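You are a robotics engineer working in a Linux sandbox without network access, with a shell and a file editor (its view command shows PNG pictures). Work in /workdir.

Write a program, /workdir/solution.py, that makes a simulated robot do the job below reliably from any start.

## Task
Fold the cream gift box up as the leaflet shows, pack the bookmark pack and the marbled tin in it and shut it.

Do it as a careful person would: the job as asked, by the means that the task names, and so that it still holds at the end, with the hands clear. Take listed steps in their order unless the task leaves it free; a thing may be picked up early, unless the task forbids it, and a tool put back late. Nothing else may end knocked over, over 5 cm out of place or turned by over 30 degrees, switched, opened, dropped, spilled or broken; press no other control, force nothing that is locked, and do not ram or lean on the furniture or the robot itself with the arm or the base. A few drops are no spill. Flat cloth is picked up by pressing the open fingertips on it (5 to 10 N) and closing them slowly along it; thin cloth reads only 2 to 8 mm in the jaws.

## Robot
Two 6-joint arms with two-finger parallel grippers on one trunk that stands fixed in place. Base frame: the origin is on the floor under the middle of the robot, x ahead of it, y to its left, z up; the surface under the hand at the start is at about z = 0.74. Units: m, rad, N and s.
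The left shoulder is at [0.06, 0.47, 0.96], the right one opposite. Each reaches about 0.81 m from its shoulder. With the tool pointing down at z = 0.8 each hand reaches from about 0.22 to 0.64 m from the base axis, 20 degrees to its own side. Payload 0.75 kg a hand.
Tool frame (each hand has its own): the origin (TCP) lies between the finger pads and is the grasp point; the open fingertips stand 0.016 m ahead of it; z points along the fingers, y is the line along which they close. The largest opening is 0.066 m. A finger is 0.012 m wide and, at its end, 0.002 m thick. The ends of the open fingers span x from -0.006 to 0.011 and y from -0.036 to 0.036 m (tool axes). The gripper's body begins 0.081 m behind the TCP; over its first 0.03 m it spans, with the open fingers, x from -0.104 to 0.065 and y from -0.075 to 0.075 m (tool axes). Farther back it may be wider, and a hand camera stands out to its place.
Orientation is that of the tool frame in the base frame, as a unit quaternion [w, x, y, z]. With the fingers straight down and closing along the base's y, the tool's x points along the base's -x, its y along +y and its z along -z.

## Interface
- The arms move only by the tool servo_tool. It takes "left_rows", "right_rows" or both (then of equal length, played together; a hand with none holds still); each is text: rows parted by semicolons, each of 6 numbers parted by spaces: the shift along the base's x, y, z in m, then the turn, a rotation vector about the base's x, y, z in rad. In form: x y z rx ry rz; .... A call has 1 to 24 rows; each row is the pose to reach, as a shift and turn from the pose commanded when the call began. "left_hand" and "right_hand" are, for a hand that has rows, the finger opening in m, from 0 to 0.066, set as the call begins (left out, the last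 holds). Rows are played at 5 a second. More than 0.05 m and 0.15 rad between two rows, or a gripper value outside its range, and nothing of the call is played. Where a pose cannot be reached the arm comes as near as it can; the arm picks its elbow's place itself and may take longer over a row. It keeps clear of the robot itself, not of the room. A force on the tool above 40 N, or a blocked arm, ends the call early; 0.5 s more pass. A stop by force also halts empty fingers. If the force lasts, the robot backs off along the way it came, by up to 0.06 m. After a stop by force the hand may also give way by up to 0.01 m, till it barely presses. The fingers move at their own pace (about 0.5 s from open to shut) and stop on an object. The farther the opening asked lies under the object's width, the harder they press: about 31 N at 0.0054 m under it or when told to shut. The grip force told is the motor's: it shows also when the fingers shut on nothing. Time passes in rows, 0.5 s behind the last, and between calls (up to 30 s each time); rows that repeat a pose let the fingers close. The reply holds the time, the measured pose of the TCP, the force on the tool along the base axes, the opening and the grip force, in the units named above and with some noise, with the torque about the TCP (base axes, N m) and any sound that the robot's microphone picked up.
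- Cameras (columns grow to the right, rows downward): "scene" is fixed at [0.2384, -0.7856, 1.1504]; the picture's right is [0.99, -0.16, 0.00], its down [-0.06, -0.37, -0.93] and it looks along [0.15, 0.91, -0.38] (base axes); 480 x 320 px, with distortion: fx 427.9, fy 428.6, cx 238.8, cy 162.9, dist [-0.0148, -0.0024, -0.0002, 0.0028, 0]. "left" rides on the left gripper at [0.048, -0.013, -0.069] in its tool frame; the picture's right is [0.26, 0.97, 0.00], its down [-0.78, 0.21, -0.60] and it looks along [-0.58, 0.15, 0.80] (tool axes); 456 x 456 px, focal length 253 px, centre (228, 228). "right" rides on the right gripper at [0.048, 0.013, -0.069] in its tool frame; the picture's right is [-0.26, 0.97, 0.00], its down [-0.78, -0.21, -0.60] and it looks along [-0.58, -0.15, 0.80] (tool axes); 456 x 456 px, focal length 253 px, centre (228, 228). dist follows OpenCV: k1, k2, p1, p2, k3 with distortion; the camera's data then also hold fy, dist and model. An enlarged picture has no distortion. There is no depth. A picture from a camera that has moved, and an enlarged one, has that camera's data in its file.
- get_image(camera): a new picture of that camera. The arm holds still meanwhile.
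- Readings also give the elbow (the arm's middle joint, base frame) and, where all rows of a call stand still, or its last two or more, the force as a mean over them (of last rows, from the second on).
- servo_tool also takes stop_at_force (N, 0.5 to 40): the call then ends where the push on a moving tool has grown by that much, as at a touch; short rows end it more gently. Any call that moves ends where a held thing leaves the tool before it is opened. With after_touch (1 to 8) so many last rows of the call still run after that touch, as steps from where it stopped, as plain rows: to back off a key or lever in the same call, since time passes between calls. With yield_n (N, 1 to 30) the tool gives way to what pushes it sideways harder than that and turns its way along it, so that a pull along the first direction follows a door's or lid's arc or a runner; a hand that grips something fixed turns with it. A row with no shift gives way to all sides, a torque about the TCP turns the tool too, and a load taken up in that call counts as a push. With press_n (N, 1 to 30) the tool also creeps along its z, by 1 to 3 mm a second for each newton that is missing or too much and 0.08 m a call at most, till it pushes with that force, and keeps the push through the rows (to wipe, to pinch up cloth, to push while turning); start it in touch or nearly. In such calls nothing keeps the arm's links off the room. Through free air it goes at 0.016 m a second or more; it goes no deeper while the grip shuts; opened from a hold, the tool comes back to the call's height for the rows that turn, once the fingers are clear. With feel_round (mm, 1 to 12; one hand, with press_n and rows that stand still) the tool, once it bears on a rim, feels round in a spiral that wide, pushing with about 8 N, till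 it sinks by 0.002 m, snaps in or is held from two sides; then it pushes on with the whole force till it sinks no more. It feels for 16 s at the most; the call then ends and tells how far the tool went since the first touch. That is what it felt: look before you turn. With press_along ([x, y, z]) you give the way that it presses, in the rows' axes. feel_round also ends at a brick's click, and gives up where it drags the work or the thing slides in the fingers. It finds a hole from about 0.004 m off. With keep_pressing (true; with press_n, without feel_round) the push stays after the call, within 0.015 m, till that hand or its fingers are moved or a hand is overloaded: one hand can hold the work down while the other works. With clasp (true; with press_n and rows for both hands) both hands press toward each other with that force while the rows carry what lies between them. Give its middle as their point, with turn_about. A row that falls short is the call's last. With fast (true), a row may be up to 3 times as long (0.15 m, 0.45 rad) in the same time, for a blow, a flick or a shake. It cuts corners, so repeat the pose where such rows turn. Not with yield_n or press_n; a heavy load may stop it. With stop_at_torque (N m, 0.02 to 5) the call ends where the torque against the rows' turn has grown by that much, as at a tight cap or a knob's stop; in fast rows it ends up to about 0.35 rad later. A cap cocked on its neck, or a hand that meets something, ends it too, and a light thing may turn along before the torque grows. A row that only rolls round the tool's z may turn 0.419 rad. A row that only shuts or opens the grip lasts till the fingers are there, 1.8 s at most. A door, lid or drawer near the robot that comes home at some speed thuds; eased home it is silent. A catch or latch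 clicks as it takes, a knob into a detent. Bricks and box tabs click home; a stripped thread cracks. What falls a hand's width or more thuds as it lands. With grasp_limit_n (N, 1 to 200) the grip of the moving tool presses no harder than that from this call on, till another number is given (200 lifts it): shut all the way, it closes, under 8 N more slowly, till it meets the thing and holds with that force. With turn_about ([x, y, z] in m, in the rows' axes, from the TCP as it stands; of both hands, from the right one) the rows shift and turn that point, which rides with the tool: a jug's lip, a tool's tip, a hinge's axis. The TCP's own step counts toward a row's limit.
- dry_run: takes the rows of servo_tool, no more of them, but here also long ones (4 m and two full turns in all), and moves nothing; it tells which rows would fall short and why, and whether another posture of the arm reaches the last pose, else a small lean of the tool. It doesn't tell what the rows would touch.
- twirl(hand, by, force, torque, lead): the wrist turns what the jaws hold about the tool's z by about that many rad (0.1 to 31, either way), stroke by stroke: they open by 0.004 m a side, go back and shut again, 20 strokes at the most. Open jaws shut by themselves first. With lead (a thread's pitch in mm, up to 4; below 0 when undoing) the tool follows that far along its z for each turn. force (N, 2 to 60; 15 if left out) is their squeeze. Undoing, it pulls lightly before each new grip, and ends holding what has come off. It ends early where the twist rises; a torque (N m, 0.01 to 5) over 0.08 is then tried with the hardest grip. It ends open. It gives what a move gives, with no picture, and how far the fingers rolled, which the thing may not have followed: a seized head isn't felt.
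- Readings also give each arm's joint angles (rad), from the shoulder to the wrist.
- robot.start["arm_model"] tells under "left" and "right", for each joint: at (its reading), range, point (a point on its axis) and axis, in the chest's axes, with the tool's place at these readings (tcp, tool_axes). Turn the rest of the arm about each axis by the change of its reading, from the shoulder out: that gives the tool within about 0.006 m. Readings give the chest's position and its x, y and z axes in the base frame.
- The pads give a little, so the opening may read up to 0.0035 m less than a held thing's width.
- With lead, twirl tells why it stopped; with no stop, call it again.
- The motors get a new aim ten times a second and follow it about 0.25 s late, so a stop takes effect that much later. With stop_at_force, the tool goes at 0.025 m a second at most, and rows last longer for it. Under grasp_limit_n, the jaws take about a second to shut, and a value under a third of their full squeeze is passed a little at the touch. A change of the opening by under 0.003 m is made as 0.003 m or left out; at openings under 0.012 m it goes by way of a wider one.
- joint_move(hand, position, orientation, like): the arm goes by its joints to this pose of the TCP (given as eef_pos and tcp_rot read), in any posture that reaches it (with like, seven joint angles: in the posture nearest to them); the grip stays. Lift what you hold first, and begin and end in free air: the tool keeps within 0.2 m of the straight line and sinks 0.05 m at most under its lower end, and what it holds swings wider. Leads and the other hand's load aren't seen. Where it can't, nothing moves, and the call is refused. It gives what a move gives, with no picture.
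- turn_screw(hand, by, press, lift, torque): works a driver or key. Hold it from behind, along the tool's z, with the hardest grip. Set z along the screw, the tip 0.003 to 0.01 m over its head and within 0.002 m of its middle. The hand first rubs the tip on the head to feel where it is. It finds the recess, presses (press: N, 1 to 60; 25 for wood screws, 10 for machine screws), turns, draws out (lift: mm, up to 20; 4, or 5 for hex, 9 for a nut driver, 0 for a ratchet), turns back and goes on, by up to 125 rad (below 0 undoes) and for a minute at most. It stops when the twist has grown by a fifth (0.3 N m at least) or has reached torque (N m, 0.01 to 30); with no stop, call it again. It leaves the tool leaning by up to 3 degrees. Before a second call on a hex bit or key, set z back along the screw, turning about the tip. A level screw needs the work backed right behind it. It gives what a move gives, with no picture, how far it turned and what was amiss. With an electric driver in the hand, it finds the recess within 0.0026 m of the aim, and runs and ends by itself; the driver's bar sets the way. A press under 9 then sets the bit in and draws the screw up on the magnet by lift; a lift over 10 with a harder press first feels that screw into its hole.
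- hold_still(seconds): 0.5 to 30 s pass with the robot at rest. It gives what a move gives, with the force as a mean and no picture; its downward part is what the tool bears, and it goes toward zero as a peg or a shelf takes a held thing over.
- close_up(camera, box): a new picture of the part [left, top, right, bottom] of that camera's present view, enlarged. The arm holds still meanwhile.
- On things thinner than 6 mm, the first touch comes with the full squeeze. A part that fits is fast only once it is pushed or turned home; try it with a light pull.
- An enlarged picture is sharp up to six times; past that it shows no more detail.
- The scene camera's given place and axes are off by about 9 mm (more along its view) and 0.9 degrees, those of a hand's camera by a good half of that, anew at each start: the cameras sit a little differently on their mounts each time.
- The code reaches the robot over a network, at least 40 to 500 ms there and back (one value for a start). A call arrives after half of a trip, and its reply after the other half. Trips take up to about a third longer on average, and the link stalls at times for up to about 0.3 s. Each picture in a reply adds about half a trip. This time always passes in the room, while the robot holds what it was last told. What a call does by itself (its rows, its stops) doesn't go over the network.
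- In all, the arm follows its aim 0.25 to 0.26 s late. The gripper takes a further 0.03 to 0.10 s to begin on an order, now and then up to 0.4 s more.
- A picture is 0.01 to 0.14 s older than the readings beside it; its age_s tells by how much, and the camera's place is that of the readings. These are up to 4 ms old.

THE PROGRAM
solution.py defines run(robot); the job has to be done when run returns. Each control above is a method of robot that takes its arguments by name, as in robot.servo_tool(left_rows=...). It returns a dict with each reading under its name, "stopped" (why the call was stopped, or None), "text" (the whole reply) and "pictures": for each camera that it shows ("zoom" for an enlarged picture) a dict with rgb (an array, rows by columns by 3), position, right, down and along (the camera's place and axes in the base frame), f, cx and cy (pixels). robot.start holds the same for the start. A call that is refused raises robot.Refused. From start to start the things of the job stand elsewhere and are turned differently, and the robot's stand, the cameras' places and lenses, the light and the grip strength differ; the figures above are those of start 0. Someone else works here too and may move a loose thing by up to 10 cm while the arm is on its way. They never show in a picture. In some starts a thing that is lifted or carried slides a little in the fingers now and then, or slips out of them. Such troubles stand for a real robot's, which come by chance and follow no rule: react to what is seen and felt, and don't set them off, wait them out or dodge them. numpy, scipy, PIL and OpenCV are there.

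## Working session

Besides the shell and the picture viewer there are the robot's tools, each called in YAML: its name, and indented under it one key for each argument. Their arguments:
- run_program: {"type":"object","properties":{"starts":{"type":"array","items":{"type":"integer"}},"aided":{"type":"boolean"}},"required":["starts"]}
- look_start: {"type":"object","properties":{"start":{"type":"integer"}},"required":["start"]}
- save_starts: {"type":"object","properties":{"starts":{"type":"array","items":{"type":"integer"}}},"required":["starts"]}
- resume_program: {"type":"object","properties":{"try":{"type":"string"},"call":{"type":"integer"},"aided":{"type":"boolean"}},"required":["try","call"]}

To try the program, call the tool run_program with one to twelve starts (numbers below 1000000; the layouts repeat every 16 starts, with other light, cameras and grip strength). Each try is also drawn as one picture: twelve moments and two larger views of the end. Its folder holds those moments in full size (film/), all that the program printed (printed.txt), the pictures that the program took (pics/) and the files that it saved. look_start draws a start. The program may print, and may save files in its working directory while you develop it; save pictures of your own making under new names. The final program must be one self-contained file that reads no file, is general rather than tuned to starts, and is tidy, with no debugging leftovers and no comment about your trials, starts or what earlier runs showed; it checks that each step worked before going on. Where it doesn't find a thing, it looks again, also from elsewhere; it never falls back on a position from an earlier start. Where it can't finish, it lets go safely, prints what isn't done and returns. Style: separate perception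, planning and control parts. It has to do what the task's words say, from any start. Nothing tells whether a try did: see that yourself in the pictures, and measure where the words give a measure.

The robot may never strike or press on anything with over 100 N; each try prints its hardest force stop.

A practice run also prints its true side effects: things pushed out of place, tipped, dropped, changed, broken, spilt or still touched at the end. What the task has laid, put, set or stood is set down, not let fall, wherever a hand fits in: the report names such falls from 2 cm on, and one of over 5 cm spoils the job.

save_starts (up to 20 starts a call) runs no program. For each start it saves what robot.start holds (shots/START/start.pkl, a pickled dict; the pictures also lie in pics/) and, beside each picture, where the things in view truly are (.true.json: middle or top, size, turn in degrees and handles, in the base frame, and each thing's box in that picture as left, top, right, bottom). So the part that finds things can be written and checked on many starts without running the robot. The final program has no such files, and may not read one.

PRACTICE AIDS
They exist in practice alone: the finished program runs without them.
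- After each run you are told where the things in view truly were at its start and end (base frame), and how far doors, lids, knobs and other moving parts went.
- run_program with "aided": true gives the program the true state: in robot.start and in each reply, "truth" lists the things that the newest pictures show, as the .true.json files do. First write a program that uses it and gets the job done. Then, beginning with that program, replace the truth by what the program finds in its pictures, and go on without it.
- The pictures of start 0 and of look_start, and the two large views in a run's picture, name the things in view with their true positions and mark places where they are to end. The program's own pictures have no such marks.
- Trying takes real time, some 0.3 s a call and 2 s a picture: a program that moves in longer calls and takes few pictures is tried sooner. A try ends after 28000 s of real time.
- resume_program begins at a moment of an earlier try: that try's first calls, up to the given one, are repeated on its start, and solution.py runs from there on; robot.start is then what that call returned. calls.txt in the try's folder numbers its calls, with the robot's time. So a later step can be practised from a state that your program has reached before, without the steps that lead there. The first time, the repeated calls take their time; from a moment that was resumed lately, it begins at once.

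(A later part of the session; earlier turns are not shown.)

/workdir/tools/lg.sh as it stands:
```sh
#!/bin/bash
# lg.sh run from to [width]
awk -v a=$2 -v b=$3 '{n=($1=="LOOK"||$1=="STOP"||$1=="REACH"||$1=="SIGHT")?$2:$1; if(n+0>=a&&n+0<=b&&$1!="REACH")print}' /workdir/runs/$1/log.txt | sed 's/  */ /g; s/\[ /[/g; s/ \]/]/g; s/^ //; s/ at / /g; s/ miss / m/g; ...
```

```bash
cd /workdir; cat src/i_job.py
```

```text
# ======================================================================================
# The job
# ======================================================================================

class Job(Packer):
    """The steps of the job. Each begins by looking, so that it can be taken again."""

    strip_is_creased = False

    def steps(self):
        return [('find the things', self.survey),
                ('make room', self.make_room),
                ('lay the blank ready', self.lay_ready),
                ('fold the sides up', self.fold_sides),
                ('crease the inner wall', self.crease_strip),
                ('turn the back ears in', self.turn_back_ears),
                ('turn the front ears in', self.turn_front_ears),
                ('lock the front wall', self.lock_front),
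                ('fold the wings and the flap up', self.fold_lid),
                ('raise the back wall', self.fold_back),
                *(('pack the ' + item.name, functools.partial(self.pack_item, item)) for item in self.watch.items),
                ('shut the box', self.shut)]

    def survey(self):
        watch = self.watch
        watch.search_blank()
        watch.calibration.spots.append(self.box.spot)
        for hand in HANDS:
            if self.calibrate(hand, 5) < 2:
                raise Trouble('the blank does not show')
            watch.survey += self.scan(hand)
        for item in watch.items:
            if not watch.search_item(item, watch.survey[-8:]):
                self.find(item)
        watch.map_table()

    def make_room(self):
        for item in sorted(self.watch.items, key=lambda item: item.spot[1]):
            if item.doubts[0] >= TOUCHED[0]:
                self.find(item)
            if is_in_the_way(item):
                self.clear_away(item)

    def lay_ready(self):
        self.bring('near side')
        self.watch.calibration.spots.append(self.box.spot)
        for hand in HANDS[::-1]:
            self.calibrate(hand, 3)

    def fold_sides(self):
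        for name in ('near side', 'far side'):
            self.fold_up(name)

    def crease_strip(self):
        """Leaves the edge of the inner wall standing off the table, for a finger to get under."""
        self.fold_up('strip', flat=True)
        self.strip_is_creased = True

    def turn_back_ears(self):
        self.bring('back ears')
        self.turn_ears(BACK_EARS, HOLD_FRONT_WALL, 166, 80)

    def turn_front_ears(self):
        self.bring('front ears')
        self.turn_ears(FRONT_EARS, HOLD_BACK_WALL, 153, 78)

    def lock_front(self):
        if not self.front_stands():
            self.motion.clicks = 0
        if not self.tabs_are_home():
            if self.box['front'] < 10 and not self.strip_is_creased:
                self.crease_strip()
            self.bring('front')
            self.strip_is_creased = False
            self.roll_front()
            self.pinch_tabs_home()
            if not (self.tabs_are_home() and self.front_stands()):
                raise Trouble('the tabs have not clicked home')

    def fold_lid(self):
        for name in ('near wing', 'far wing', 'flap'):
            self.fold_up(name)

    def fold_back(self):
        self.bring('back')
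        self.raise_back()
        self.inspect('left', self.box, (0, 80, 25), ['back'])

    def pack_item(self, item):
        self.bring('pack')
        self.park('left')
        if not self.is_packed(item):
            self.pack(item)
            if not self.is_packed(item):
                raise Trouble('the %s does not lie right' % item.name)

    def shut(self):
        gap = self.lid_gap()
        if gap > 11:
            self.bring('shut')
            self.approach('right', pressing(HOLD_RIM_LOW).raised(45) if gap > 35 else BEFORE_FLAP, creases=['back'])
            if gap > 35:
                self.swing_lid()
            else:
                self.catch_lid(180 - gap)
            if 180 - gap < LOW_LID:
                self.tuck_flap()
            self.press_lid_home()
            gap = self.lid_gap()
        if 1.5 < gap <= 11:
            self.press(PRESS_LID, 6)
            gap = self.lid_gap()
        if gap > 5:
            raise Trouble('the lid does not stay shut')

    def recover(self):
        """Gets both hands clear of the work, which may have gone along with them."""
        self.box.doubts[:3] = DRAGGED
        for hand in HANDS:
            self.motion.back_out(hand, self.floor)
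        for hand in HANDS:
            self.motion.unflip(hand)
            self.park(hand)

    def take(self, step, tries=8):
        """Tells whether the step was done."""
        for attempt in range(tries):
            try:
                if attempt:
                    self.recover()
                step()
                return True
            except Trouble as trouble:
                print('Trouble:', trouble)
        return False


def run(robot):
    job = Job(robot)
    steps = job.steps()
    while steps and job.take(steps[0][1]):
        steps.pop(0)
    job.take(job.recover)
    print('Not done: ' + ', '.join(name for name, _ in steps) if steps else 'The box is folded, packed and shut.')
```

```bash
cd /workdir; cat src/e_control.py src/g_skills.py; cat dev/inject.py; cat dev/conf.py
```

```text
# ======================================================================================
# Control
# ======================================================================================

STIFFNESS = np.array([70., 290., 250., 35., 130., 8.])  # of the joints, in N m / rad
DRIFT = np.diag([.003] * 3 + [.006] * 3) ** 2  # of a command that the robot has set anew
ROWS_PER_CALL = 24
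FULL_SQUEEZE = 200


def jacobian(hand, joints):
    """How the TCP shifts (in m) and turns with each joint."""
    tcp, _, axes, pivots = arm_frames(hand, joints)
    return np.vstack([np.cross(axes, tcp - pivots).T / 1000, axes.T])


def gravity_torques(hand, joints):
    tcp, turn, axes, pivots = arm_frames(hand, joints)
    centres = np.array([pivots[1:3].mean(0), pivots[2:4].mean(0), tcp - turn @ [10, 0, 115]])
    weights = np.array([7.8, 6.9, 7.4]) * (np.arange(6)[:, None] <= [1, 2, 5])
    return np.einsum('jk,jkn,jn->j', weights, np.cross(centres - pivots[:, None], -UP) / 1000, axes)


def steps_between(first, second, step, turn_step):
    turn = np.linalg.norm(rotvec(second.turn @ first.turn.T)) / DEG
    return int(np.ceil(max(np.linalg.norm(second.tcp - first.tcp) / step, turn / turn_step, 1)))


def subdivided(starts, ends, step, turn_step):
    """Equally many aims for each hand, from after its start up to its end."""
    count = max(steps_between(starts[hand], ends[hand], step, turn_step) for hand in ends)
    return [{hand: starts[hand].toward(ends[hand], k / count) for hand in ends} for k in range(1, count + 1)]


def swing(hand, start, end, pace):
    """Aims along which all joints turn evenly, by up to `pace` each time, and so stay in their
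    ranges. None of them is lower than the straight line."""
    ends = [joints_for(hand, goal.tcp, goal.turn) for goal in (start, end)]
    count = 2 + int(max(np.linalg.norm(end.tip - start.tip) / 200, abs(ends[1] - ends[0]).max(),
                        1.5 * np.linalg.norm(end.turn[:, 2] - start.turn[:, 2])) / pace)
    aims = [aim_of_tool(*tool_pose(hand, joints)) for joints in np.linspace(*ends, count)]
    heights = np.linspace(start.tip[2], end.tip[2], count)
    return [goal.raised(max(0, height - goal.tip[2])) for goal, height in zip(aims, heights)][1:-1] + [end]


class Arm:
    """An arm with soft joints. They stay behind their command by an offset, by sag, by friction
    and by the load; the arm learns the first three as it moves, and commands that much ahead."""

    def __init__(self, hand, start):
        self.hand = hand
        self.read(start)
        self.eye = HandEye(hand, *tool_pose(hand, self.joints), stated_camera(start['pictures'][hand]))
        self.lag = np.r_[np.zeros(6), 0, -1.5, -3, -10, -20, -2, 2.5, 16, 8, 6, 6, 4] / 1000
        self.covariance = np.diag(np.r_[np.zeros(6), .01, 1.5, 3, 10, 15, 3, 1, 4, 3, 3, 3, 3] / 1000) ** 2
        self.signs, self.trim = np.zeros(6), np.zeros(3)
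        self.anchor()

    def read(self, reply):
        turn = Rotation.from_quat(np.roll(reply[self.hand + '_tcp_rot'], -1)).as_matrix()
        self.joints = joints_for(self.hand, 1000 * np.array(reply[self.hand + '_eef_pos']), turn)
        self.opening = 1000 * reply[self.hand + '_width']
        self.is_flipped = reply[self.hand + '_joint angles'][5] < 0

    @property
    def pose(self):
        return aim_of_tool(*self.eye.tool(self.joints)).shifted(self.eye.bias)

    def balls(self):
        """Centres and radii of balls that fill the hand and the arm."""
        tcp, turn, _, pivots = arm_frames(self.hand, self.joints + self.eye.offsets(self.joints))
        links = np.vstack([np.linspace(pivots[3], pivots[2], 8), np.linspace(pivots[2], pivots[1], 8)])
        return np.vstack([HAND_BALLS[:, :3] @ turn.T + tcp, links]), np.r_[HAND_BALLS[:, 3], np.full(16, 40)]

    def anchor(self):
        """Follows the robot where it drops its command for the measured pose."""
        self.due, self.run, self.goal = self.joints, np.zeros(6), self.pose
        self.command = self._command(self.joints, np.zeros(6), 0)
        self.covariance[:6, :6] += DRIFT

    def fall_short(self, command):
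        """Follows the robot where it has come only as near to a command as it can."""
        goal, pose = self.goal, self.pose
        self.command = aim(command.tip + pose.tip - goal.tip, pose.turn @ goal.turn.T @ command.turn)
        self.goal = goal._replace(tip=pose.tip, turn=pose.turn)
        self.covariance[:6, :6] += DRIFT
        if self.is_flipped or np.linalg.norm(pose.tip - goal.tip) > 25:
            raise Trouble('the %s hand does not reach its aim' % self.hand)

    def command_for(self, goal):
        true = joints_for(self.hand, goal.tcp + self.trim - self.eye.bias, goal.turn)
        due = true - self.eye.offsets(true)
        change, self.due = due - self.due, due
        self.run = np.where(change * self.run >= 0, self.run + change, change)
        turned = abs(self.run) > .0015
        turned[1:3] &= goal.force[2] > -3
        self.signs = np.where(turned, np.sign(self.run), self.signs)
        load = jacobian(self.hand, due).T @ np.r_[goal.force, goal.torque] / STIFFNESS
        return self._command(due, self.signs, load)

    def learn(self, before):
        """Learns from where the joints have come to rest in free air. Those that have hardly
        moved since `before` tell less, as their friction may act either way."""
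        if np.linalg.norm(self.pose.tip - self.goal.tip) > 7:
            self.covariance[:6, :6] += 4 * DRIFT
        behind = joints_for(self.hand, self.command.tcp, self.command.turn) - self.joints
        moved = (abs(self.run) > .012) & ((self.joints - before) * self.signs > .008)
        noises = np.array([1.5, 2, 3, 4, 4, 4]) / 1000 + 2 * abs(self.lag[12:]) * ~moved
        for terms, lag, noise in zip(self._lag_terms(self.joints, self.signs), behind, noises):
            gain = self.covariance @ terms / (terms @ self.covariance @ terms + noise ** 2)
            self.lag += gain * (lag - terms @ self.lag)
            self.covariance -= np.outer(gain, terms @ self.covariance)

    def _command(self, joints, signs, load):
        tcp, turn = tool_pose(self.hand, joints + self._lag_terms(joints, signs)[:, 6:] @ self.lag[6:] + load)
        return aim_of_tool(tcp + 1000 * self.lag[:3], turn @ rotation(self.lag[3:6]))

    def _lag_terms(self, joints, signs):
        forward = jacobian(self.hand, joints)
        inverse = forward.T @ np.linalg.inv(forward @ forward.T + 1e-6 * np.eye(6))
        return np.c_[inverse[:, :3], inverse[:, 3:] @ tool_pose(self.hand, joints)[1],
                     np.diag(gravity_torques(self.hand, joints)), np.diag(signs)]


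class Motion:
    """Moves the two arms."""

    def __init__(self, robot):
        self.robot, self.clicks = robot, 0
        self.arms = {hand: Arm(hand, robot.start) for hand in HANDS}

    def call(self, control, **arguments):
        try:
            reply = getattr(self.robot, control)(**arguments)
        except self.robot.Refused as refusal:
            raise Trouble('the robot refused: %s' % refusal)
        if 'left_eef_pos' in reply:
            for arm in self.arms.values():
                arm.read(reply)
        self.clicks += ''.join(re.findall('heard: (.*)', reply['text'])).count('click')
        return reply

    def move(self, paths, openings=None, step=35., turn_step=8.4, hold=0, squeeze=None, lead=None,
             fast=False, carrying=False):
        """Takes hands through their lists of aims, and stays at the last for `hold` rows.
        With `lead`, that part of what a fingertip then misses is added to its next aims."""
        steps, last = [], {hand: self.arms[hand].goal for hand in paths}
        for k in range(max(map(len, paths.values()))):
            following = {hand: path[min(k, len(path) - 1)] for hand, path in paths.items()}
            steps += subdivided(last, following, step, turn_step)
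            last = following
        settings = {hand + '_hand': float(np.clip(opening, 0, WIDE)) / 1000
                    for hand, opening in (openings or {}).items() if opening is not None}
        settings.update({'grasp_limit_n': squeeze} if squeeze else {}, **{'fast': True} if fast else {})
        for hand in paths:
            self.arms[hand].trim *= lead is not None
        steps += [last] * hold
        while steps:
            steps = self._play(steps, settings, carrying)
        for hand in paths:
            arm = self.arms[hand]
            arm.trim = np.clip(arm.trim + (lead or 0) * (last[hand].tip - arm.pose.tip), -12, 12)

    def _play(self, steps, settings, carrying):
        """Plays steps till they end or the robot cuts a call short, and returns those left over."""
        arms = [self.arms[hand] for hand in steps[0]]
        limits = (148, 25.2) if settings.get('fast') else (49, 8.5)
        rows, owners, states, commands = [], [], [], [{arm.hand: arm.command for arm in arms}]
        for k, goals in enumerate(steps):
            commands.append({arm.hand: arm.command_for(goals[arm.hand]) for arm in arms})
            rows += subdivided(*commands[-2:], *limits)
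            owners += [k] * (len(rows) - len(owners))
            states.append({arm.hand: (goals[arm.hand], arm.due, arm.run, arm.signs) for arm in arms})
        for first in range(0, len(rows), ROWS_PER_CALL):
            chunk = rows[first:first + ROWS_PER_CALL]
            texts = {arm.hand + '_rows': ';'.join(self._row(arm.command, row[arm.hand]) for row in chunk)
                     for arm in arms}
            reply = self.call('servo_tool', **texts, **settings)
            cut = reply['stopped'] or ' '.join(re.findall(r'\w+ hand out of reach.*', reply['text']))
            row = first + min(int(re.search(r'row (\d+)|$', cut).group(1) or len(chunk)), len(chunk)) - 1
            for arm in arms:
                arm.command = rows[row][arm.hand]
                arm.goal, arm.due, arm.run, arm.signs = states[owners[row]][arm.hand]
            if reply['stopped']:
                return self._resume(steps[owners[row]:], reply['stopped'], carrying)
            if cut:
                for arm in arms:
                    if arm.hand + ' hand out of reach' in cut:
                        arm.fall_short(commands[owners[row] + 1][arm.hand])
                return steps[owners[row] + 1:]
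        return []

    def _resume(self, steps, stop, carrying):
        """The steps to go on with after a stop, at which the robot drops both arms' commands."""
        pressing_hands = {hand: arm.goal for hand, arm in self.arms.items() if arm.goal.force.any()}
        for arm in self.arms.values():
            arm.anchor()
        if carrying or 'left the tool' not in stop:
            raise Trouble(stop)
        return [{**pressing_hands, **goals} for goals in steps]

    @staticmethod
    def _row(origin, command):
        numbers = np.r_[(command.tcp - origin.tcp) / 1000, rotvec(command.turn @ origin.turn.T)]
        return ' '.join('%.5f' % number for number in numbers)

    def travel(self, hand, goal, floor, opening, signs=None):
        """Brings a free hand to its aim, keeping above `floor` on the way. It arrives slowly:
        from above, or with the joints turning as `signs` says."""
        arm, end = self.arms[hand], goal.raised(22)
        if signs is not None:
            end = aim_of_tool(*tool_pose(hand, joints_for(hand, goal.tcp, goal.turn) - .035 * signs))
        start, over = (pose.raised(max(0, floor - pose.tip[2])) for pose in (arm.goal, end))
        path = [start] + swing(hand, start, over, .3)
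        if end.tip[2] < floor:
            path += [over, end]
        self.move({hand: path}, {hand: opening}, step=75, turn_step=25, squeeze=FULL_SQUEEZE, fast=True)
        before = arm.joints
        self.move({hand: [goal]}, step=8, turn_step=1.5)
        if np.allclose(arm.goal.tip, goal.tip):
            arm.learn(before)

    def rise(self, hand, height):
        """Takes the load off a hand and lifts it straight up, to `height` above the table."""
        goal = self.arms[hand].goal
        self.move({hand: [goal.raised(6), goal.raised(max(12, TABLE + height - goal.tip[2]))]})

    def back_out(self, hand, floor):
        """Loosens a hand's grip, wherever it is, and draws it back along its fingers."""
        arm = self.arms[hand]
        goal = arm.goal.raised(4 + 7 * abs(arm.goal.turn[2, 1]))
        if goal.tip[2] < floor:
            self.move({hand: [goal]})
            self.move({hand: [goal, goal, goal.shifted(-45 * goal.turn[:, 2])]}, {hand: arm.opening + 14}, step=15,
                      squeeze=FULL_SQUEEZE)
            self.rise(hand, floor - TABLE)

    def unflip(self, hand):
        """Brings a raised arm whose wrist has turned over back to its posture at the start."""
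        arm, start = self.arms[hand], self.robot.start
        if arm.is_flipped:
            self.call('joint_move', hand=hand, position=start[hand + '_eef_pos'], orientation=start[hand + '_tcp_rot'],
                      like=start[hand + '_joint angles'])
            arm.anchor()
# ======================================================================================
# Skills
# ======================================================================================

# Which way each joint turns as a hand arrives at its viewpoints, so that its friction shows.
ARRIVALS = np.array([(1, 1, 1, 1, 1, 1), (-1, -1, -1, -1, -1, -1), (1, -1, 1, -1, 1, -1), (-1, 1, -1, 1, -1, 1)])
HOVER = 70.
CLEARANCE = 75.  # of the fingertips over the table while they carry an item


class Worker:
    """Gets the hands about, looks at things, and slides them over the table."""

    def __init__(self, robot):
        self.motion = Motion(robot)
        self.watch = Watch(self.motion)
        self.arms, self.box = self.motion.arms, self.watch.box

    @property
    def floor(self):
        """The height above which a hand is clear of all the things."""
        return TABLE + max(self.box.corners()[:, 2].max() + 22, 60)

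    def travel(self, hand, goal, opening=WIDE):
        self.motion.travel(hand, goal, self.floor, opening)

    def trace(self, hand, aims, opening=None, thing=None, **settings):
        """Moves a hand through aims that are given in the frame of the box, or of `thing`."""
        thing = thing or self.box
        thing.doubts[:3] = np.maximum(thing.doubts[:3], TOUCHED)
        self.motion.move({hand: [goal.at(thing.spot) for goal in aims]}, {hand: opening}, **settings)

    def park(self, hand):
        if np.linalg.norm(self.arms[hand].goal.tip - parked(hand).tip) > 5:
            self.travel(hand, parked(hand))

    def viewpoints(self, hand, target, distances, count, near=None, slant=0.):
        return viewpoints(hand, target, distances, count, self.floor, self.watch.ground,
                          self.arms[OTHER_HAND[hand]].balls(), near, slant)

    def calibrate(self, hand, count):
        """Looks at the flat blank from several sides. Tells how many of the pictures showed it."""
        self.park(OTHER_HAND[hand])
        sightings = 0
        goals = self.viewpoints(hand, to_world(self.box.spot, BLANK_MIDDLE)[0], (340, 260, 480), count)
        for goal, signs in zip(goals, itertools.cycle(ARRIVALS)):
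            self.motion.travel(hand, goal, self.floor + 50, WIDE, signs)
            sightings += self.watch.sight_blank(self.watch.shoot(hand))
        return sightings

    def scan(self, hand, places=((300, 220), (520, 220))):
        """Pictures of places on the table, to a hand's own side."""
        side, shots = np.sign(SHOULDER[hand][1]), []
        self.park(OTHER_HAND[hand])
        for x, y in places:
            goal, = self.viewpoints(hand, np.array([x, side * y, TABLE]), (380, 450), 1)
            self.travel(hand, goal)
            shots.append(self.watch.shoot(hand))
        return shots

    def inspect(self, hand, thing, target=(0, 0, 0), creases=(), guesses=({},), slant=0.):
        """Finds a thing from a distance, from as many viewpoints as it takes to see it and to
        make out the angles of `creases`."""
        goals = self.viewpoints(hand, to_world(thing.spot, target)[0], (280, 340, 420), 4, self.arms[hand].goal, slant)
        for k, goal in enumerate(goals):
            self.travel(hand, goal)
            searches = (NEAR, MOVED, LOST) if k and thing.creases else (NEAR, MOVED)
            if self.watch.look(hand, thing, searches, guesses=guesses) and all(map(thing.is_sure_of, creases)):
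                return
        raise Trouble('the %s cannot be made out' % thing.name)

    def approach(self, hand, hover, opening=WIDE, thing=None, creases=()):
        """Brings a hand to an aim over the box, or over `thing`, and looks how that lies."""
        thing = thing or self.box
        goal = hover.at(thing.spot)
        if not self.arms[OTHER_HAND[hand]].goal.force.any():
            self.park(OTHER_HAND[hand])
        self.travel(hand, goal, opening)
        seen = self.watch.look(hand, thing) and all(map(thing.is_sure_of, creases))
        if not seen:
            self.inspect(hand, thing, hover.tip * [.7, .7, 0], creases)
        if np.linalg.norm(hover.at(thing.spot).tip - goal.tip) > 25:
            raise Trouble('the %s has moved' % thing.name)
        if not seen:
            self.travel(hand, hover.at(thing.spot), opening)

    def hold_down(self, hold, force=12.):
        self.travel(hold.hand, pressing(hold).raised(12).at(self.box.spot), hold.opening)
        self.press_on(hold, force)

    def press_on(self, hold, force=12.):
        self.trace(hold.hand, [pressing(hold).raised(5)] + [pressing(hold, force * part) for part in (0, .5, 1)])

    def let_go(self, hand):
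        self.motion.rise(hand, self.floor - TABLE)

    def slide(self, thing, next_stroke, has_arrived):
        """Presses on a thing and slides it, stroke by stroke."""
        for _ in range(9):
            if has_arrived():
                return
            holds, spots = next_stroke()
            if not len(spots):
                raise Trouble('no hand can slide the %s' % thing.name)
            first = holds[0]
            self.approach(first.hand, pressing(first).raised(HOVER), thing=thing)
            for hold in holds[1:]:
                self.travel(hold.hand, pressing(hold).raised(HOVER).at(thing.spot))
            self._stroke(thing, holds, spots)
            if not self.watch.look(first.hand, thing):
                self.park(OTHER_HAND[first.hand])
                self.inspect(first.hand, thing)
            for hold in holds[1:]:
                self.park(hold.hand)
        raise Trouble('the %s does not slide' % thing.name)

    def bring(self, name):
        """Slides the box to where the next piece of work can be done. Tells whether it had to."""
        box, ground = self.box, self.watch.ground
        stations = list(STATIONS.values())[list(STATIONS).index(name):]
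        if stations[0].suits(box, ground):
            return False
        goal = best_spot(stations[:5], box, ground)
        at_goal = lambda: (np.linalg.norm(goal[:2] - box.spot[:2]) < 8
                           and abs(wrapped(goal[2] - box.spot[2])) <= SLIGHT_TURN)
        if at_goal():
            return False
        self.slide(box, lambda: box_stroke(box, goal, ground, self.watch.others(box)),
                   lambda: at_goal() or stations[0].suits(box, ground, 6))
        return True

    def _stroke(self, thing, holds, spots):
        force = 5. if thing is self.box else 7.
        over = lambda spot, stages: {hold.hand: [pressing(hold, press).shifted(height * UP).at(spot)
                                                 for height, press in stages] for hold in holds}
        openings = {hold.hand: hold.opening for hold in holds}
        self.motion.move(over(thing.spot, [(7, 0), (0, 0), (0, force)]), openings, step=25)
        thing.doubts[:3] = TOUCHED
        paths = {hold.hand: dragging(hold, np.vstack([thing.spot, spots]), force) for hold in holds}
        self.motion.move(paths, step=22, turn_step=4, lead=.8)
        self.motion.move({hand: path[-1:] for hand, path in paths.items()}, hold=1, lead=0)
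        thing.values[:3] = spots[-1]
        self.motion.move(over(spots[-1], [(0, 0), (12, 0)]))
        self.motion.move(over(spots[-1], [(HOVER + 30, 0)]), {hold.hand: WIDE for hold in holds})


# fault injection (dev only)
H.start=int(os.getcwd().split('start')[-1]); H.count=None; H.injected=False; H.earinj=False
_roll=Folder.roll_front
def roll(self):
    say('ROLL',H.calls,[round(self.box[k]) for k in FRONT_CREASES],[round(true_angles()[k]) for k in FRONT_CREASES])
    if not H.injected: H.count=0
    _roll(self)
Folder.roll_front=roll
_trace=Worker.trace
def trace(self,*a,**k):
    if H.count is not None:
        H.count+=1
        if H.count==[5,9,10,14,15,16][H.start%6]:
            H.count=None; H.injected=True; raise Trouble('INJECTED')
    return _trace(self,*a,**k)
Worker.trace=trace
_appr=Worker.approach
def appr(self,hand,hover,opening=WIDE,thing=None,creases=()):
    name=list(EARS)[H.start%4]; before=self.box[name]
    _appr(self,hand,hover,opening,thing,creases)
    if list(creases)==[name] and before>25 and not H.earinj:
        H.earinj=True; say('EAR INJECTED',name,H.calls); self.box.expect(name,-4,2)
Worker.approach=appr
RESUME=None; UNTIL=13; TRIES=8; CHEAT=False; LOUD=False
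```

```bash
cd /workdir; cat src/f_watch.py; sed -n 1,60p src/d_planning.py; cat tools/res.sh; cat tools/lf.sh
```

```text
# ======================================================================================
# Keeping track of the things
# ======================================================================================

Shot = namedtuple('Shot', 'hand picture joints opening other_arm')
OTHER_HAND = {'left': 'right', 'right': 'left'}

# How far off, and by how much turned, a thing is searched for.
NEAR, MOVED, LOST = (15, 6), (130, 45), (200, 180)
# How far the spot of a thing may be off.
AT_REST, TOUCHED, DRAGGED = np.array([(3., 3., 1.), (8., 8., 3.), (30., 30., 10.)])


class Watch:
    """Takes pictures, and keeps track of where the things are and how far the box is folded."""

    def __init__(self, motion):
        self.motion, self.arms = motion, motion.arms
        self.box, self.items = make_box(), [make_pack(), make_tin()]
        self.known, self.ground = [self.box], None
        self.calibration = Calibration({hand: arm.eye for hand, arm in self.arms.items()})
        pictures = motion.robot.start['pictures']
        self.survey = [self._shot(hand, pictures[hand]) for hand in HANDS]

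    def _shot(self, hand, picture):
        arm = self.arms[hand]
        return Shot(hand, picture, arm.eye.joints_of(stated_camera(picture)), arm.opening,
                    self.arms[OTHER_HAND[hand]].balls())

    def shoot(self, hand):
        return self._shot(hand, self.motion.call('get_image', camera=hand)['pictures'][hand])

    def view(self, shot, thing=None):
        eye = self.arms[shot.hand].eye
        view = View(shot.picture, eye.camera(shot.joints), thing)
        view.hide_fingers(*eye.tool(shot.joints), shot.opening)
        view.hide_balls(*shot.other_arm)
        return view

    def others(self, thing):
        return [other for other in self.known if other is not thing]

    def search_blank(self):
        """Finds the blank roughly, anywhere in the scene or the latest pictures of the survey."""
        picture = self.motion.call('get_image', camera='scene')['pictures']['scene']
        scene = View(picture, stated_camera(picture), self.box)
        for arm in self.arms.values():
            scene.hide_balls(*arm.balls())
        views = [scene] + [self.view(shot, self.box) for shot in self.survey[-4:]]
        self.box.values[:3] = search_spot(self.box, np.r_[440, 100, 0, self.box.values[3:]], views, 270, 180, 18)

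    def sight_blank(self, shot):
        """Learns from a picture of the flat blank where the hand truly is. Tells whether it showed."""
        eye = self.arms[shot.hand].eye
        self.survey.append(shot)
        eye.camera_place = camera_by_fingers([s.picture for s in self.survey if s.hand == shot.hand], eye.mount)
        view = self.view(shot, self.box)
        view.camera = search_camera(self.box, view, 12 if self.calibration.count(shot.hand) < 2 else 6)
        self.box.doubts[:3] = .01
        fit = refine(self.box, self.box.values, view, UNCALIBRATED, (12, 8, 6, 4, 3, 2, 2))
        self.box.doubts[:3] = AT_REST
        if quality(fit) < .6:
            return False
        self.calibration.add(shot.hand, shot.joints, fit)
        self.box.values[:3], eye.bias = self.calibration.spots[-1], np.zeros(3)
        return True

    def search_item(self, item, shots):
        """Finds an item anywhere in some pictures. Tells whether it showed."""
        views, others = [self.view(shot, item) for shot in shots], self.others(item)
        item.level, item.doubts[:] = 0., 100
        item.values[:] = search_spot(item, np.array([440., -60., 0.]), views, 330, 180, 9, others)
        best = max((locate(item, view, 20, 20, others) for view in views), key=quality)
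        return self._adopt(item, best)

    def map_table(self):
        self.ground = TableMap([(self.view(shot), self.known) for shot in self.survey], self.known)

    def look(self, hand, thing, searches=(NEAR,), load=None, guesses=({},)):
        """Fits a thing to a new picture, searching as widely as need be. Tells whether it showed.
        `load` is an item in the hand. Each of the `guesses` gives angles that creases may have."""
        shot = self.shoot(hand)
        view = self.view(shot, thing)
        if load:
            pose = self.arms[hand].pose
            ends = np.outer(np.linspace(-.5, .5, 5), (load.length - load.width) * pose.turn[:, 0])
            view.hide_balls(pose.tcp + ends, np.full(5, .75 * load.width))
        fits = []
        for span, turn_span in searches:
            fits += [locate(thing.supposing(guess, (span, turn_span) != NEAR), view, span,
                            turn_span * (1 if thing.creases else 3), self.others(thing)) for guess in guesses]
            fit = max(fits, key=quality)
            if quality(fit) >= thing.least_quality and span > thing.doubts[0]:
                break
        if not self._adopt(thing, fit):
            return False
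        self.arms[hand].eye.settle(shot.joints, fit.camera)
        return True

    def slip_in_hand(self, hand, item, yaw, grip_height):
        """Looks by how much an item in the hand lies off the middle of the fingers."""
        tip, held = self.arms[hand].pose.tip, copy.copy(item)
        held.values, held.doubts, held.level = np.r_[tip[:2], yaw], np.full(3, 100.), tip[2] - TABLE - grip_height
        view = self.view(self.shoot(hand), held)
        view.shrink(3)
        fit = locate(held, view, 18, 6, self.others(item))
        slip = fit.values - fit.camera.position + view.camera.position - tip
        return slip * [1, 1, 0] * (quality(fit) > .4)

    def _adopt(self, thing, fit):
        if quality(fit) < thing.least_quality:
            return False
        thing.values = fit.values
        thing.doubts = np.maximum(fit.doubts, np.r_[AT_REST, np.where(fit.values[3:] > 3, 2, .5)])
        if thing not in self.known:
            self.known.append(thing)
        return True


# ======================================================================================
# Planning: the hands' gestures, in the box's frame
# ======================================================================================

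# One go at folding up a panel that stands at less than `below`: how far the hand rolls, how far
# from the crease its standing finger may be, how far it closes, how hard it pulls inward so that
# a flat panel's edge does not slip, for how many seconds it then pinches the panel far over so
# that the fold sets, and under which opening the rolled hand has lost the edge.
Claw = namedtuple('Claw', 'below roll inset closing pull pinch lost', defaults=(0, 0, 0))
SIDE_CLAWS = (Claw(8, 32, 24, 36, pull=4), Claw(25, 42, 24, 0), Claw(50, 46, 24, 0), Claw(81, 46, 36, 18.3, pinch=4))
WING_CLAWS = (Claw(12, 38, 24, 28, pull=5), Claw(20, 38, 24, 0), Claw(88, 46, 33, 0, pinch=4))
FLAP_CLAWS = (Claw(12, 38, 24, 28, pull=5), Claw(42, 46, 24, 35))
STRIP_CLAWS = (Claw(3.5, 32, 24, 40, lost=46),)
# Roll, opening and press as a pinch is let go. The fingers outrun the arm and would dig into the
# card, so they open little by little, and the arm gives way to them beforehand.
RELEASE = ((44, 17, 5), (41, 22.5, 4), (38, 27.5, 3), (33, 32.5, 3), (28, 38, 2))

Site = namedtuple('Site', 'creases point outward length claws')
CLAW_SITES = {'far side': Site(('far side',), (HALF_WIDTH, 15), (1, 0), 47.2, SIDE_CLAWS),
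              'near side': Site(('near side',), (-HALF_WIDTH, 0), (-1, 0), 47.2, SIDE_CLAWS),
              'strip': Site(('rim', 'inner'), (0, -117), (0, -1), 47.3, STRIP_CLAWS),
              'near wing': Site(('near wing',), (-WING_CREASE, 185), (-1, 0), 39, WING_CLAWS),
              'far wing': Site(('far wing',), (WING_CREASE, 185), (1, 0), 39, WING_CLAWS),
              'flap': Site(('flap',), (0, 236.5), (0, 1), FLAP, FLAP_CLAWS)}

Ear = namedtuple('Ear', 'hand x y closing lean')
EARS = {'near back ear': Ear('left', -1, 1, -1, (0, 0)), 'far back ear': Ear('left', 1, 1, -1, (0, 15)),
        'near front ear': Ear('right', -1, -1, 1, (0, 0)), 'far front ear': Ear('right', 1, -1, 1, (-8, -20))}

# Where and how one hand holds the box down while the other works.
Hold = namedtuple('Hold', 'hand point turn opening')
HOLD_FRONT_WALL = Hold('right', (0, -104, 5), hand_turn((-1, 0), (0, -42)), 60)
HOLD_BACK_WALL = Hold('left', (0, 106, 5), hand_turn((1, 0), (0, 40)), 60)
HOLD_BASE_FROM_BEHIND = Hold('left', (0, 5, 5), hand_turn((1, 0), (0, 38)), 30)
HOLD_BASE_FROM_FRONT = Hold('right', (0, 4, 5), hand_turn((1, 0), (0, -30)), 60)
HOLD_RIM_LOW = Hold('right', (0, -56, 49), hand_turn((0, 1), (0, -50)), 0)
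PRESS_LID = Hold('right', (0, -35, 51), hand_turn((-1, 0), (0, -20)), 60)


def pressing(hold, force=0.):
    return aim(hold.point, hold.turn, push=-force * UP)


def dragging(hold, spots, force, friction=.5):
    """Aims that press on a thing and overcome its friction on the table, from the second spot on."""
    ways = unit(np.diff(to_world(spots, hold.point)[:, 0], axis=0))
    return [aim(to_world(spot, hold.point)[0], frame_of(spot)[0] @ hold.turn, push=force * (friction * way - UP))
            for spot, way in zip(spots[1:], ways)]


def springback(peak):
    """The angle at which a crease comes to rest after it was folded to `peak`."""
    return max(0., .56 * (peak - 12))


def claw_aim(site, inset, roll, opening, height=0., press=0., pull=0.):
    """One finger stands on the card, `inset` from the crease. The other lies beyond the free
    edge, and lifts it as the hand rolls."""
    outward = np.array(site.outward)
    point = [*(site.point - inset * outward), height + 2.5 + 2 * sind(max(roll, 0))]
#!/bin/bash
# res.sh run step [UNTIL] [TRIES] [CHEAT] -> writes conf, prints call number
n=$(grep "== STEP $2 " /workdir/runs/$1/log.txt | tail -1 | awk '{print $NF}')
echo "RESUME=('$1','$2'); UNTIL=${3:-13}; TRIES=${4:-1}; CHEAT=${5:-True}; LOUD=False" > /workdir/dev/conf.py; echo "try $1 call $n"
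#!/bin/bash
# like lg.sh but only front-related angles
/workdir/tools/lg.sh $1 $2 $3 400 | sed -E 's/ (nbe|fbe|ba|li|fl|nw|fw)=[^ ]+//g; s/cpu[0-9.]+ //; s/ bias \[[^]]*\]//' | cut -c1-${4:-170}
```

```bash
cd /workdir; for s in $(seq 96 107); do echo "--- $s"; grep -hE "ROLL|Trouble|TROUBLE" runs/077_start$s/log.txt | cut -c1-120 | head -14; done; grep -n "HALF_DEPTH *=\|WALL *=\|WALL,\|RIM *=" src/b_shapes.py | head
```

```text
--- 96
ROLL 308 [5, 9, 0] [1, 8, -1]
Trouble: INJECTED @319
ROLL 332 [19, 13, 2] [21, 12, 1]
--- 97
Trouble: stopped in row 5 (left hand): the force on the tool passed its limit at 40 N (the readings are from after the s
ROLL 270 [1, 8, 0] [0, 7, -1]
Trouble: INJECTED @285
ROLL 298 [83, 80, 98] [49, 15, 3]
Trouble: the tabs have not clicked home @335
ROLL 356 [50, 42, 30] [46, 16, 3]
Trouble: the front wall is not between the fingers @374
ROLL 390 [35, 15, 2] [38, 12, 0]
--- 98
ROLL 314 [0, 8, 0] [0, 8, -1]
Trouble: INJECTED @330
ROLL 346 [43, 40, 8] [45, 42, 2]
Trouble: stopped in row 2 (right hand): the force on the tool passed its limit at 47 N (the readings are from after the 
ROLL 396 [49, 42, 8] [48, 46, 1]
Trouble: stopped in row 2 (right hand): the force on the tool passed its limit at 49 N (the readings are from after the 
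ROLL 457 [50, 41, 29] [45, 46, 1]
Trouble: stopped in row 2 (right hand): the force on the tool passed its limit at 40 N (the readings are from after the 
ROLL 508 [53, 44, 10] [48, 55, 2]
Trouble: stopped in row 2 (right hand): the force on the tool passed its limit at 50 N (the readings are from after the 
ROLL 560 [53, 43, 10] [49, 55, 2]
Trouble: stopped in row 2 (right hand): the force on the tool passed its limit at 49 N (the readings are from after the 
ROLL 612 [53, 44, 10] [49, 55, 2]
Trouble: stopped in row 2 (right hand): the force on the tool passed its limit at 40 N (the readings are from after the 
--- 99
ROLL 378 [1, 8, 0] [0, 7, -1]
Trouble: INJECTED @398
ROLL 414 [47, 46, 12] [47, 50, 3]
Trouble: stopped in row 8 (right hand): the force on the tool passed its limit at 46 N (the readings are from after the 
ROLL 454 [39, 44, 31] [37, 64, 3]
Trouble: the tabs have not clicked home @486
ROLL 496 [47, 42, 30] [47, 40, 1]
Trouble: the tabs have not clicked home @528
ROLL 549 [49, 42, 30] [44, 38, 1]
Trouble: the tabs have not clicked home @583
ROLL 593 [48, 42, 30] [47, 37, 1]
Trouble: the tabs have not clicked home @625
ROLL 646 [49, 28, 7] [44, 38, 1]
Trouble: stopped in row 2 (right hand): the force on the tool passed its limit at 40 N (the readings are from after the 
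--- 100
ROLL 290 [1, 8, 0] [1, 8, -1]
Trouble: INJECTED @311
ROLL 327 [48, 42, 30] [49, 56, 2]
Trouble: the tabs have not clicked home @360
ROLL 381 [48, 42, 30] [46, 39, -1]
Trouble: the tabs have not clicked home @415
ROLL 425 [49, 42, 30] [49, 34, 0]
Trouble: the tabs have not clicked home @457
ROLL 482 [32, 15, 3] [19, 48, 1]
Trouble: stopped in row 1 (right hand): the force on the tool passed its limit at 40 N (the readings are from after the 
ROLL 533 [23, 19, 8] [20, 63, 1]
Trouble: stopped in row 2 (right hand): the force on the tool passed its limit at 40 N (the readings are from after the 
ROLL 592 [49, 53, 54] [19, 66, 1]
Trouble: the front wall is not between the fingers @615
--- 101
ROLL 291 [3, 8, -1] [0, 8, -1]
Trouble: INJECTED @313
ROLL 329 [49, 45, 31] [50, 56, 26]
Trouble: the box does not show @513
--- 102
ROLL 308 [5, 11, 1] [1, 8, -1]
Trouble: INJECTED @319
Trouble: the box cannot be made out @338
Trouble: the box cannot be made out @352
Trouble: the box cannot be made out @366
Trouble: the box cannot be made out @380
Trouble: the box cannot be made out @394
Trouble: the box cannot be made out @408
Trouble: the box cannot be made out @422
--- 103
Trouble: stopped in row 2 (left hand): the force on the tool passed its limit at 40 N (the readings are from after the s
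Trouble: the box has moved @201
ROLL 328 [1, 8, 0] [1, 8, -1]
Trouble: INJECTED @343
ROLL 356 [89, 80, 98] [51, 17, 3]
Trouble: the tabs have not clicked home @393
ROLL 414 [45, 27, 7] [48, 16, 3]
--- 104
ROLL 275 [2, 8, 0] [1, 7, -1]
Trouble: INJECTED @291
ROLL 307 [46, 41, 30] [47, 34, 8]
Trouble: the tabs have not clicked home @340
ROLL 361 [48, 26, 5] [44, 29, 6]
Trouble: the bookmark pack is not in the hand @545
--- 105
ROLL 295 [1, 8, 0] [0, 7, 0]
Trouble: INJECTED @315
ROLL 331 [46, 45, 11] [45, 51, 2]
Trouble: stopped in row 2 (right hand): the force on the tool passed its limit at 42 N (the readings are from after the 
ROLL 386 [51, 42, 31] [47, 51, 1]
Trouble: the front wall is not between the fingers @404
ROLL 420 [48, 36, 15] [51, 37, 0]
Trouble: stopped in row 8 (right hand): the force on the tool passed its limit at 41 N (the readings are from after the 
ROLL 471 [53, 46, 15] [48, 62, 1]
Trouble: stopped in row 2 (right hand): the force on the tool passed its limit at 40 N (the readings are from after the 
ROLL 522 [50, 38, 26] [48, 62, 2]
Trouble: stopped in row 2 (right hand): the force on the tool passed its limit at 40 N (the readings are from after the 
ROLL 573 [51, 38, 26] [48, 62, 2]
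Trouble: stopped in row 2 (right hand): the force on the tool passed its limit at 40 N (the readings are from after the 
--- 106
ROLL 358 [5, 11, 1] [0, 7, -1]
Trouble: INJECTED @379
ROLL 395 [46, 54, 54] [46, 51, 12]
Trouble: the tabs have not clicked home @428
ROLL 449 [47, 41, 29] [45, 31, 9]
Trouble: the tabs have not clicked home @483
ROLL 504 [48, 42, 30] [45, 26, 9]
Trouble: the tabs have not clicked home @538
ROLL 559 [20, 21, 9] [20, 47, 11]
Trouble: the front wall is not between the fingers @589
ROLL 619 [48, 36, 24] [19, 50, 11]
Trouble: the front wall is not between the fingers @655
ROLL 671 [50, 42, 30] [19, 50, 11]
Trouble: the front wall is not between the fingers @698
--- 107
ROLL 279 [2, 8, 0] [1, 8, -1]
Trouble: INJECTED @301
ROLL 317 [48, 42, 30] [51, 56, 22]
Trouble: stopped in row 3 (right hand): the held thing left the tool; the commanded pose is now the measured one @472
6:HALF_WIDTH, HALF_DEPTH, WALL = 91.5, 66.6, 47.1
```

```bash
cd /workdir; tools/lg.sh 077_start97 82 94 200; echo; tools/lg.sh 077_start103 180 191 200
```

```text
82 t137 L n19 [-155.8 35.1 194.] m[-0. 1.8 -2.4] w65.8 F[-1. -1. 3.] g0 | 
83 t139 L n5 [-146.8 59.2 194.8] m[-0.5 0. 0.9] w65.8 F[2. -7. -2.] g0 | 
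SIGHT 84 l True [391.2 133.2 -2.4] [394.5 136.5 -2.2]
85 t142 L n11 [-109.6 -0.1 95.9] m[0.9 -0.1 1.4] w65.8 F[-5. 6. 1.] g0 | 
86 t144 L n3 [-110.8 0.7 73.7] m[-0.3 0.7 1.2] w65.8 F[1. -1. 5.] g0 | 
LOOK 87 l box ok=1 q=0.90 n=88 tries=1 cpu0.4 spot [390.9 132.3 -2.9] d[-0.3 -0.9 -0.5] bias [0.2 0.4 0.8] err [-3.6 -4.2 -0.7]
88 t145 L n2 [-110.1 1.1 21.9] m[1.6 1.1 0.8] w65.8 F[1. -2. 3.] g0 | 
89 t147 L n5 [-111.6 1.9 1.1] m[0.1 1.9 -0.] w65.8 F[2. -1. 21.] g0 | 
90 t148 L n4 [-109.5 2.3 1.2] m[-0.9 2.3 -0.] w58.7 F[-3. -1. 19.] g12 | 
91 t150 L n5 [-106.6 3.2 16.5] m[-4. 3.2 -2.1] w48.8 F[4. -3. 2.] g0 | ns=15
STOP 91 row 5 (left hand): 40 N (the readings are from after the stop); 
92 t151 L n1 [-109.1 5.2 20.9] m[-2.4 2. -3.3] w49.8 F[8. -7. -7.] g0 | ns=15
93 t153 L n6 [-82.5 3.2 60.6] m[0.2 0.8 -1.7] w63.8 F[4. -2. -5.] g0 | ns=15
94 t154 L n2 [-81.3 3.3 72.6] m[1.4 0.9 -1.6] w63.8 F[4. -2. -6.] g0 | ns=15

180 t349 L n2 [107.9 13.3 90.3] m[-2.6 -1.7 -4.2] w65.9 F[3. -2. -6.] g0 | ns=83 nfe=-5 nbe=-5 fs=36
181 t350 L n3 [111.1 12.9 74.5] m[0.6 -2.1 2.] w65.9 F[0. 0. 3.] g0 | ns=83 nfe=-5 nbe=-5 fs=36
LOOK 182 l box ok=1 q=0.87 n=77 tries=1 cpu1.0 spot [394.9 130.1 -1.2] d[-13.8 4.1 -0.2] bias [0.9 -0.3 0.7] err [-5.6 -1.1 0.8] ns=84/83~2 nfe=-5/-5~1 nbe=-7/-5~5 fs=37/36~2
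183 t353 L n1 [101.9 13.3 47.6] m[-0.2 -1.7 -3.5] w65.9 F[13. -12. -4.] g0 | ns=83 nfe=-5 nbe=-5 fs=36
184 t355 L n6 [101.2 13. 2.8] m[-0.9 -2. 0.3] w65.6 F[4. -3. 20.] g0 | ns=83 nfe=-5 nbe=-5 fs=36
185 t357 L n4 [95.4 12.9 2.3] m[-3.7 -2.1 -0.2] w54.0 F[2. -2. 22.] g5 | ns=83 nfe=-5 nbe=-5 fs=43
186 t360 L n6 [77.8 15.6 11.] m[-3.7 0.6 -5.8] w3.8 F[2. 0. 11.] g5 | ns=83 nfe=-5 nbe=-5 fs=136 ffe=-2 fbe=-2
187 t362 L n1 [78.6 16.5 12.] m[-4.6 1.5 -6.6] w2.4 F[-4. 1. 6.] g12 | ns=83 nfe=-5 nbe=-5 fs=135 ffe=-2 fbe=-2
188 t363 L n8 [87.5 16.9 21.] m[-6.6 1.9 -39.2] w27.0 F[3. -0. 10.] g0 | ns=83 nfe=-5 nbe=-5 fs=99
STOP 188 row 2 (left hand): 40 N (the readings are from after the stop); 
189 t364 L n1 [80.5 19.3 18.3] m[-7. 2.4 -11.7] w18.6 F[6. -7. -6.] g0 | ns=83 nfe=-5 nbe=-5 fs=110
190 t367 L n6 [45.6 17.8 47.9] m[-9.6 1. -13.6] w32.7 F[6. -6. -8.] g0 | ns=82 nfe=-5 nbe=-5 fs=74
191 t368 L n2 [44.7 18. 60.1] m[-10.5 1.3 -13.3] w32.7 F[4. -5. -7.] g0 | ns=82 nfe=-5 nbe=-5 fs=74
```

```bash
cd /workdir; cat tools/lg.sh; sed -n 1,200p dev/h1.py | head -120; sed -n 86,92p runs/077_start97/calls.txt | cut -c1-600
```

```text
#!/bin/bash
# lg.sh run from to [width]
awk -v a=$2 -v b=$3 '{n=($1=="LOOK"||$1=="STOP"||$1=="REACH"||$1=="SIGHT")?$2:$1; if(n+0>=a&&n+0<=b&&$1!="REACH")print}' /workdir/runs/$1/log.txt | sed 's/  */ /g; s/\[ /[/g; s/ \]/]/g; s/^ //; s/ at / /g; s/ miss / m/g; s/hand out of reach, approached as far as the arm can/OOR/' | cut -c1-${4:-150}


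# ---------------- dev harness
import pickle,os,time,traceback,json
exec(open('/workdir/dev/conf.py').read())
NAMES={'front':'front wall','rim':'wall top','inner':'inner wall','back':'back wall','lid':'lid','flap':'lid flap'}
for _a,_b in (('near','left'),('far','right')):
    NAMES.update({_a+' side':_b+' side',_a+' front ear':_b+' front ear',_a+' back ear':_b+' back ear',_a+' wing':_b+' lid wing'})
SHORT={k:''.join(w[0] for w in k.split()) if ' ' in k else k[:2] for k in NAMES}
class H: pass
H.truth={}; H.nr=0; H.calls=0; H.time=0; H.looks=0; H.fresh=set()
def log(*a):
    with open('log.txt','a') as f: f.write(' '.join(map(str,a))+'\n')
def say(*a): print(*a); log(*a)
def note(r):
    if r.get('truth'): H.fresh=set()
    for t in r.get('truth',[]):
        n=t['name'].replace('cream gift box','').strip() or 'box'; H.truth[n]=t; H.fresh.add(n)
    H.time=r.get('time',H.time)
def true_angles(): return {k:H.truth[n]['now'] for k,n in NAMES.items() if n in H.truth}
def true_spot():
    T=H.truth; loc={'left side':(-91.5,0),'right side':(91.5,0),'front wall':(0,-66.6),'back wall':(0,66.6)}
    ns=[n for n in loc if n in H.fresh]
    if len(ns)<2: return np.full(3,np.nan)
    A=np.array([loc[n] for n in ns]); B=1000*np.array([T[n]['pivot'][:2] for n in ns]); a=A-A.mean(0);bb=B-B.mean(0)
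    y=np.arctan2((a[:,0]*bb[:,1]-a[:,1]*bb[:,0]).sum(),(a*bb).sum()); return np.r_[B.mean(0)-about(2,y)[:2,:2]@A.mean(0),y/DEG]
def angles_text(): return ' '.join('%s=%.0f'%(SHORT[k],v) for k,v in true_angles().items() if abs(v)>1.5 and NAMES[k] in H.fresh)
class Pk(pickle.Pickler):
    def persistent_id(s,o):
        if o is H.robot: return 'robot'
        if isinstance(o,type) and globals().get(o.__name__) is o: return o.__name__
class Un(pickle.Unpickler):
    def persistent_load(s,n): return H.robot if n=='robot' else globals()[n]
def dump(o,p):
    with open(p,'wb') as f: Pk(f).dump(o)
_call=Motion.call
def call(self,c,**k):
    H.calls+=1; r=_call(self,c,**k); note(r)
    if c=='servo_tool':
        hs=[h for h in HANDS if h+'_rows' in k]; sp=H.job.box.spot; A=frame_of(sp)[0]
        extra=[l for l in r['text'].split('\n') if 'heard' in l or 'out of reach' in l]
        log('  %d t%.0f'%(H.calls,H.time),*['%s n%d at %s miss %s w%.1f F%s g%.0f'%(h[0].upper(),k[h+'_rows'].count(';')+1,to_local(sp,self.arms[h].pose.tip),(self.arms[h].pose.tip-H.goals[h].tip)@A,self.arms[h].opening,np.round(np.array(r[h+'_ft_force'])@A),r[h+'_finger_force']) for h in hs],'|',angles_text(),*extra)
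        if r['stopped']: (log if 'left the tool' in r['stopped'] else say)('STOP',H.calls,r['stopped'][11:200].replace('the commanded pose is now the measured one','').replace('the force on the tool passed its limit at',''))
        elif any('reach' in l for l in extra): H.nr+=1; (say if H.nr<3 else log)('REACH',H.calls,extra[-1][:5],extra[-1][62:130])
    return r
Motion.call=call
_play=Motion._play
def play(self,steps,*a): H.goals=steps[-1]; return _play(self,steps,*a)
Motion._play=play
_shoot=Watch.shoot
def shoot(self,hand): H.shot=_shoot(self,hand); return H.shot
Watch.shoot=shoot
_adopt=Watch._adopt
def adopt(self,thing,fit): H.fits.append(fit); return _adopt(self,thing,fit)
Watch._adopt=adopt; H.fits=[]
_look=Watch.look
def look(self,hand,thing,searches=(NEAR,),load=None,guesses=({},)):
    prior=(thing.values.copy(),thing.doubts.copy()); H.fits=[]; eye=pickle.loads(pickle.dumps((self.arms[hand].eye.errors,self.arms[hand].eye.bias)))
    t0=time.process_time(); ok=_look(self,hand,thing,searches,load,guesses); H.looks+=1; f=H.fits[-1]; v=self.view(H.shot)
    dump(dict(rgb=H.shot.picture['rgb'],camera=v.camera,hidden=v.hidden,name=thing.name,prior=prior,fit=f,ok=ok,searches=searches,guesses=guesses,level=thing.level,others=[(o.name,o.values.copy(),o.level) for o in self.others(thing)],truth=true_angles(),fresh=[k for k in NAMES if NAMES[k] in H.fresh],spot=true_spot()),'look%03d.pkl'%H.calls)
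    s='LOOK %d %s %s ok=%d q=%.2f n=%d tries=%d cpu%.1f spot %s d%s bias %s'%(H.calls,hand[0],thing.name,ok,quality(f),len(f.seen),len(H.fits),time.process_time()-t0,f.values[:3],f.values[:3]-prior[0][:3],self.arms[hand].eye.bias)
    bad=not ok
    if thing.creases:
        e=f.values[:3]-true_spot(); e[2]=wrapped(e[2]); s+=' err %s'%e
        for k,a in true_angles().items():
            i=thing.index[k]
            if NAMES[k] in H.fresh and (abs(a)>1.5 or abs(f.values[i])>1.5):
                s+=' %s=%.0f/%.0f~%.0f'%(SHORT[k],f.values[i],a,f.doubts[i]); bad|=abs(f.values[i]-a)>max(7,3*f.doubts[i]) and k not in('rim','inner')
            if CHEAT and NAMES[k] in H.fresh: thing.expect(k,a,2 if a>3 else .5)
    else:
        t=H.truth.get(thing.name) or H.truth.get('marbled tin'); s+=' true %s %.0f'%(1000*np.array(t['centre']),t['yaw']) if t else ''
    (say if bad and LOUD else log)(s); return ok
Watch.look=look
_sight=Watch.sight_blank
def sight(self,shot):
    ok=_sight(self,shot); log('SIGHT',H.calls,shot.hand[0],ok,self.box.spot,true_spot()); return ok
Watch.sight_blank=sight
_take=Job.take
def print(*a,**k):
    import builtins
    if a and a[0]=='Trouble:': a=a+('@%d'%H.calls,); log(*a)
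    builtins.print(*a,**k)
def run(robot):
    np.set_printoptions(precision=1,suppress=True,linewidth=250); H.robot=robot; first=0
    if RESUME:
        first=int(str(RESUME[1]).strip('f'))
        with open('/workdir/runs/%s/ck%02d%s.pkl'%(RESUME[0],first,'f'*('f' in str(RESUME[1]))),'rb') as f: job,H.calls,H.truth=Un(f).load()
        for t,n in zip([job.box]+job.watch.items,(make_box(),make_pack(),make_tin())): t.slabs=n.slabs; t.is_red=n.is_red
        exec(globals().get('PATCH',''))
    else: note(robot.start); job=Job(robot)
    H.job=job; steps=job.steps()
    if globals().get('EXP'):
        try: exec(open('/workdir/dev/'+EXP).read(),globals())
        except Exception: say(traceback.format_exc()[-700:])
        return
    try:
        for k,(name,step) in enumerate(steps):
            if k<first or k>=UNTIL: continue
            dump((job,H.calls,H.truth),'ck%02d.pkl'%k); log('== STEP',k,name,'call',H.calls); c0=H.calls
            ok=job.take(step,TRIES)
            if not ok: job.take(job.recover); dump((job,H.calls,H.truth),'ck%02df.pkl'%k); log('== STEP',str(k)+'f','failed call',H.calls); raise Trouble('')
            say('%d %s @%d-%d t%.0f'%(k,name.split()[-1],c0,H.calls,H.time),job.box.spot,angles_text())
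        dump((job,H.calls,H.truth),'ck%02d.pkl'%min(UNTIL,len(steps)))
        if UNTIL>=len(steps): job.recover()
    except Trouble as e: say('FAILED',k,name,'@',H.calls,e,angles_text())
    except Exception: say(traceback.format_exc()[-900:])
86 143.7 s servo_tool
87 143.8 s get_image
88 145.2 s servo_tool
89 146.7 s servo_tool
90 148.1 s servo_tool
91 150.2 s servo_tool
92 150.9 s servo_tool
```

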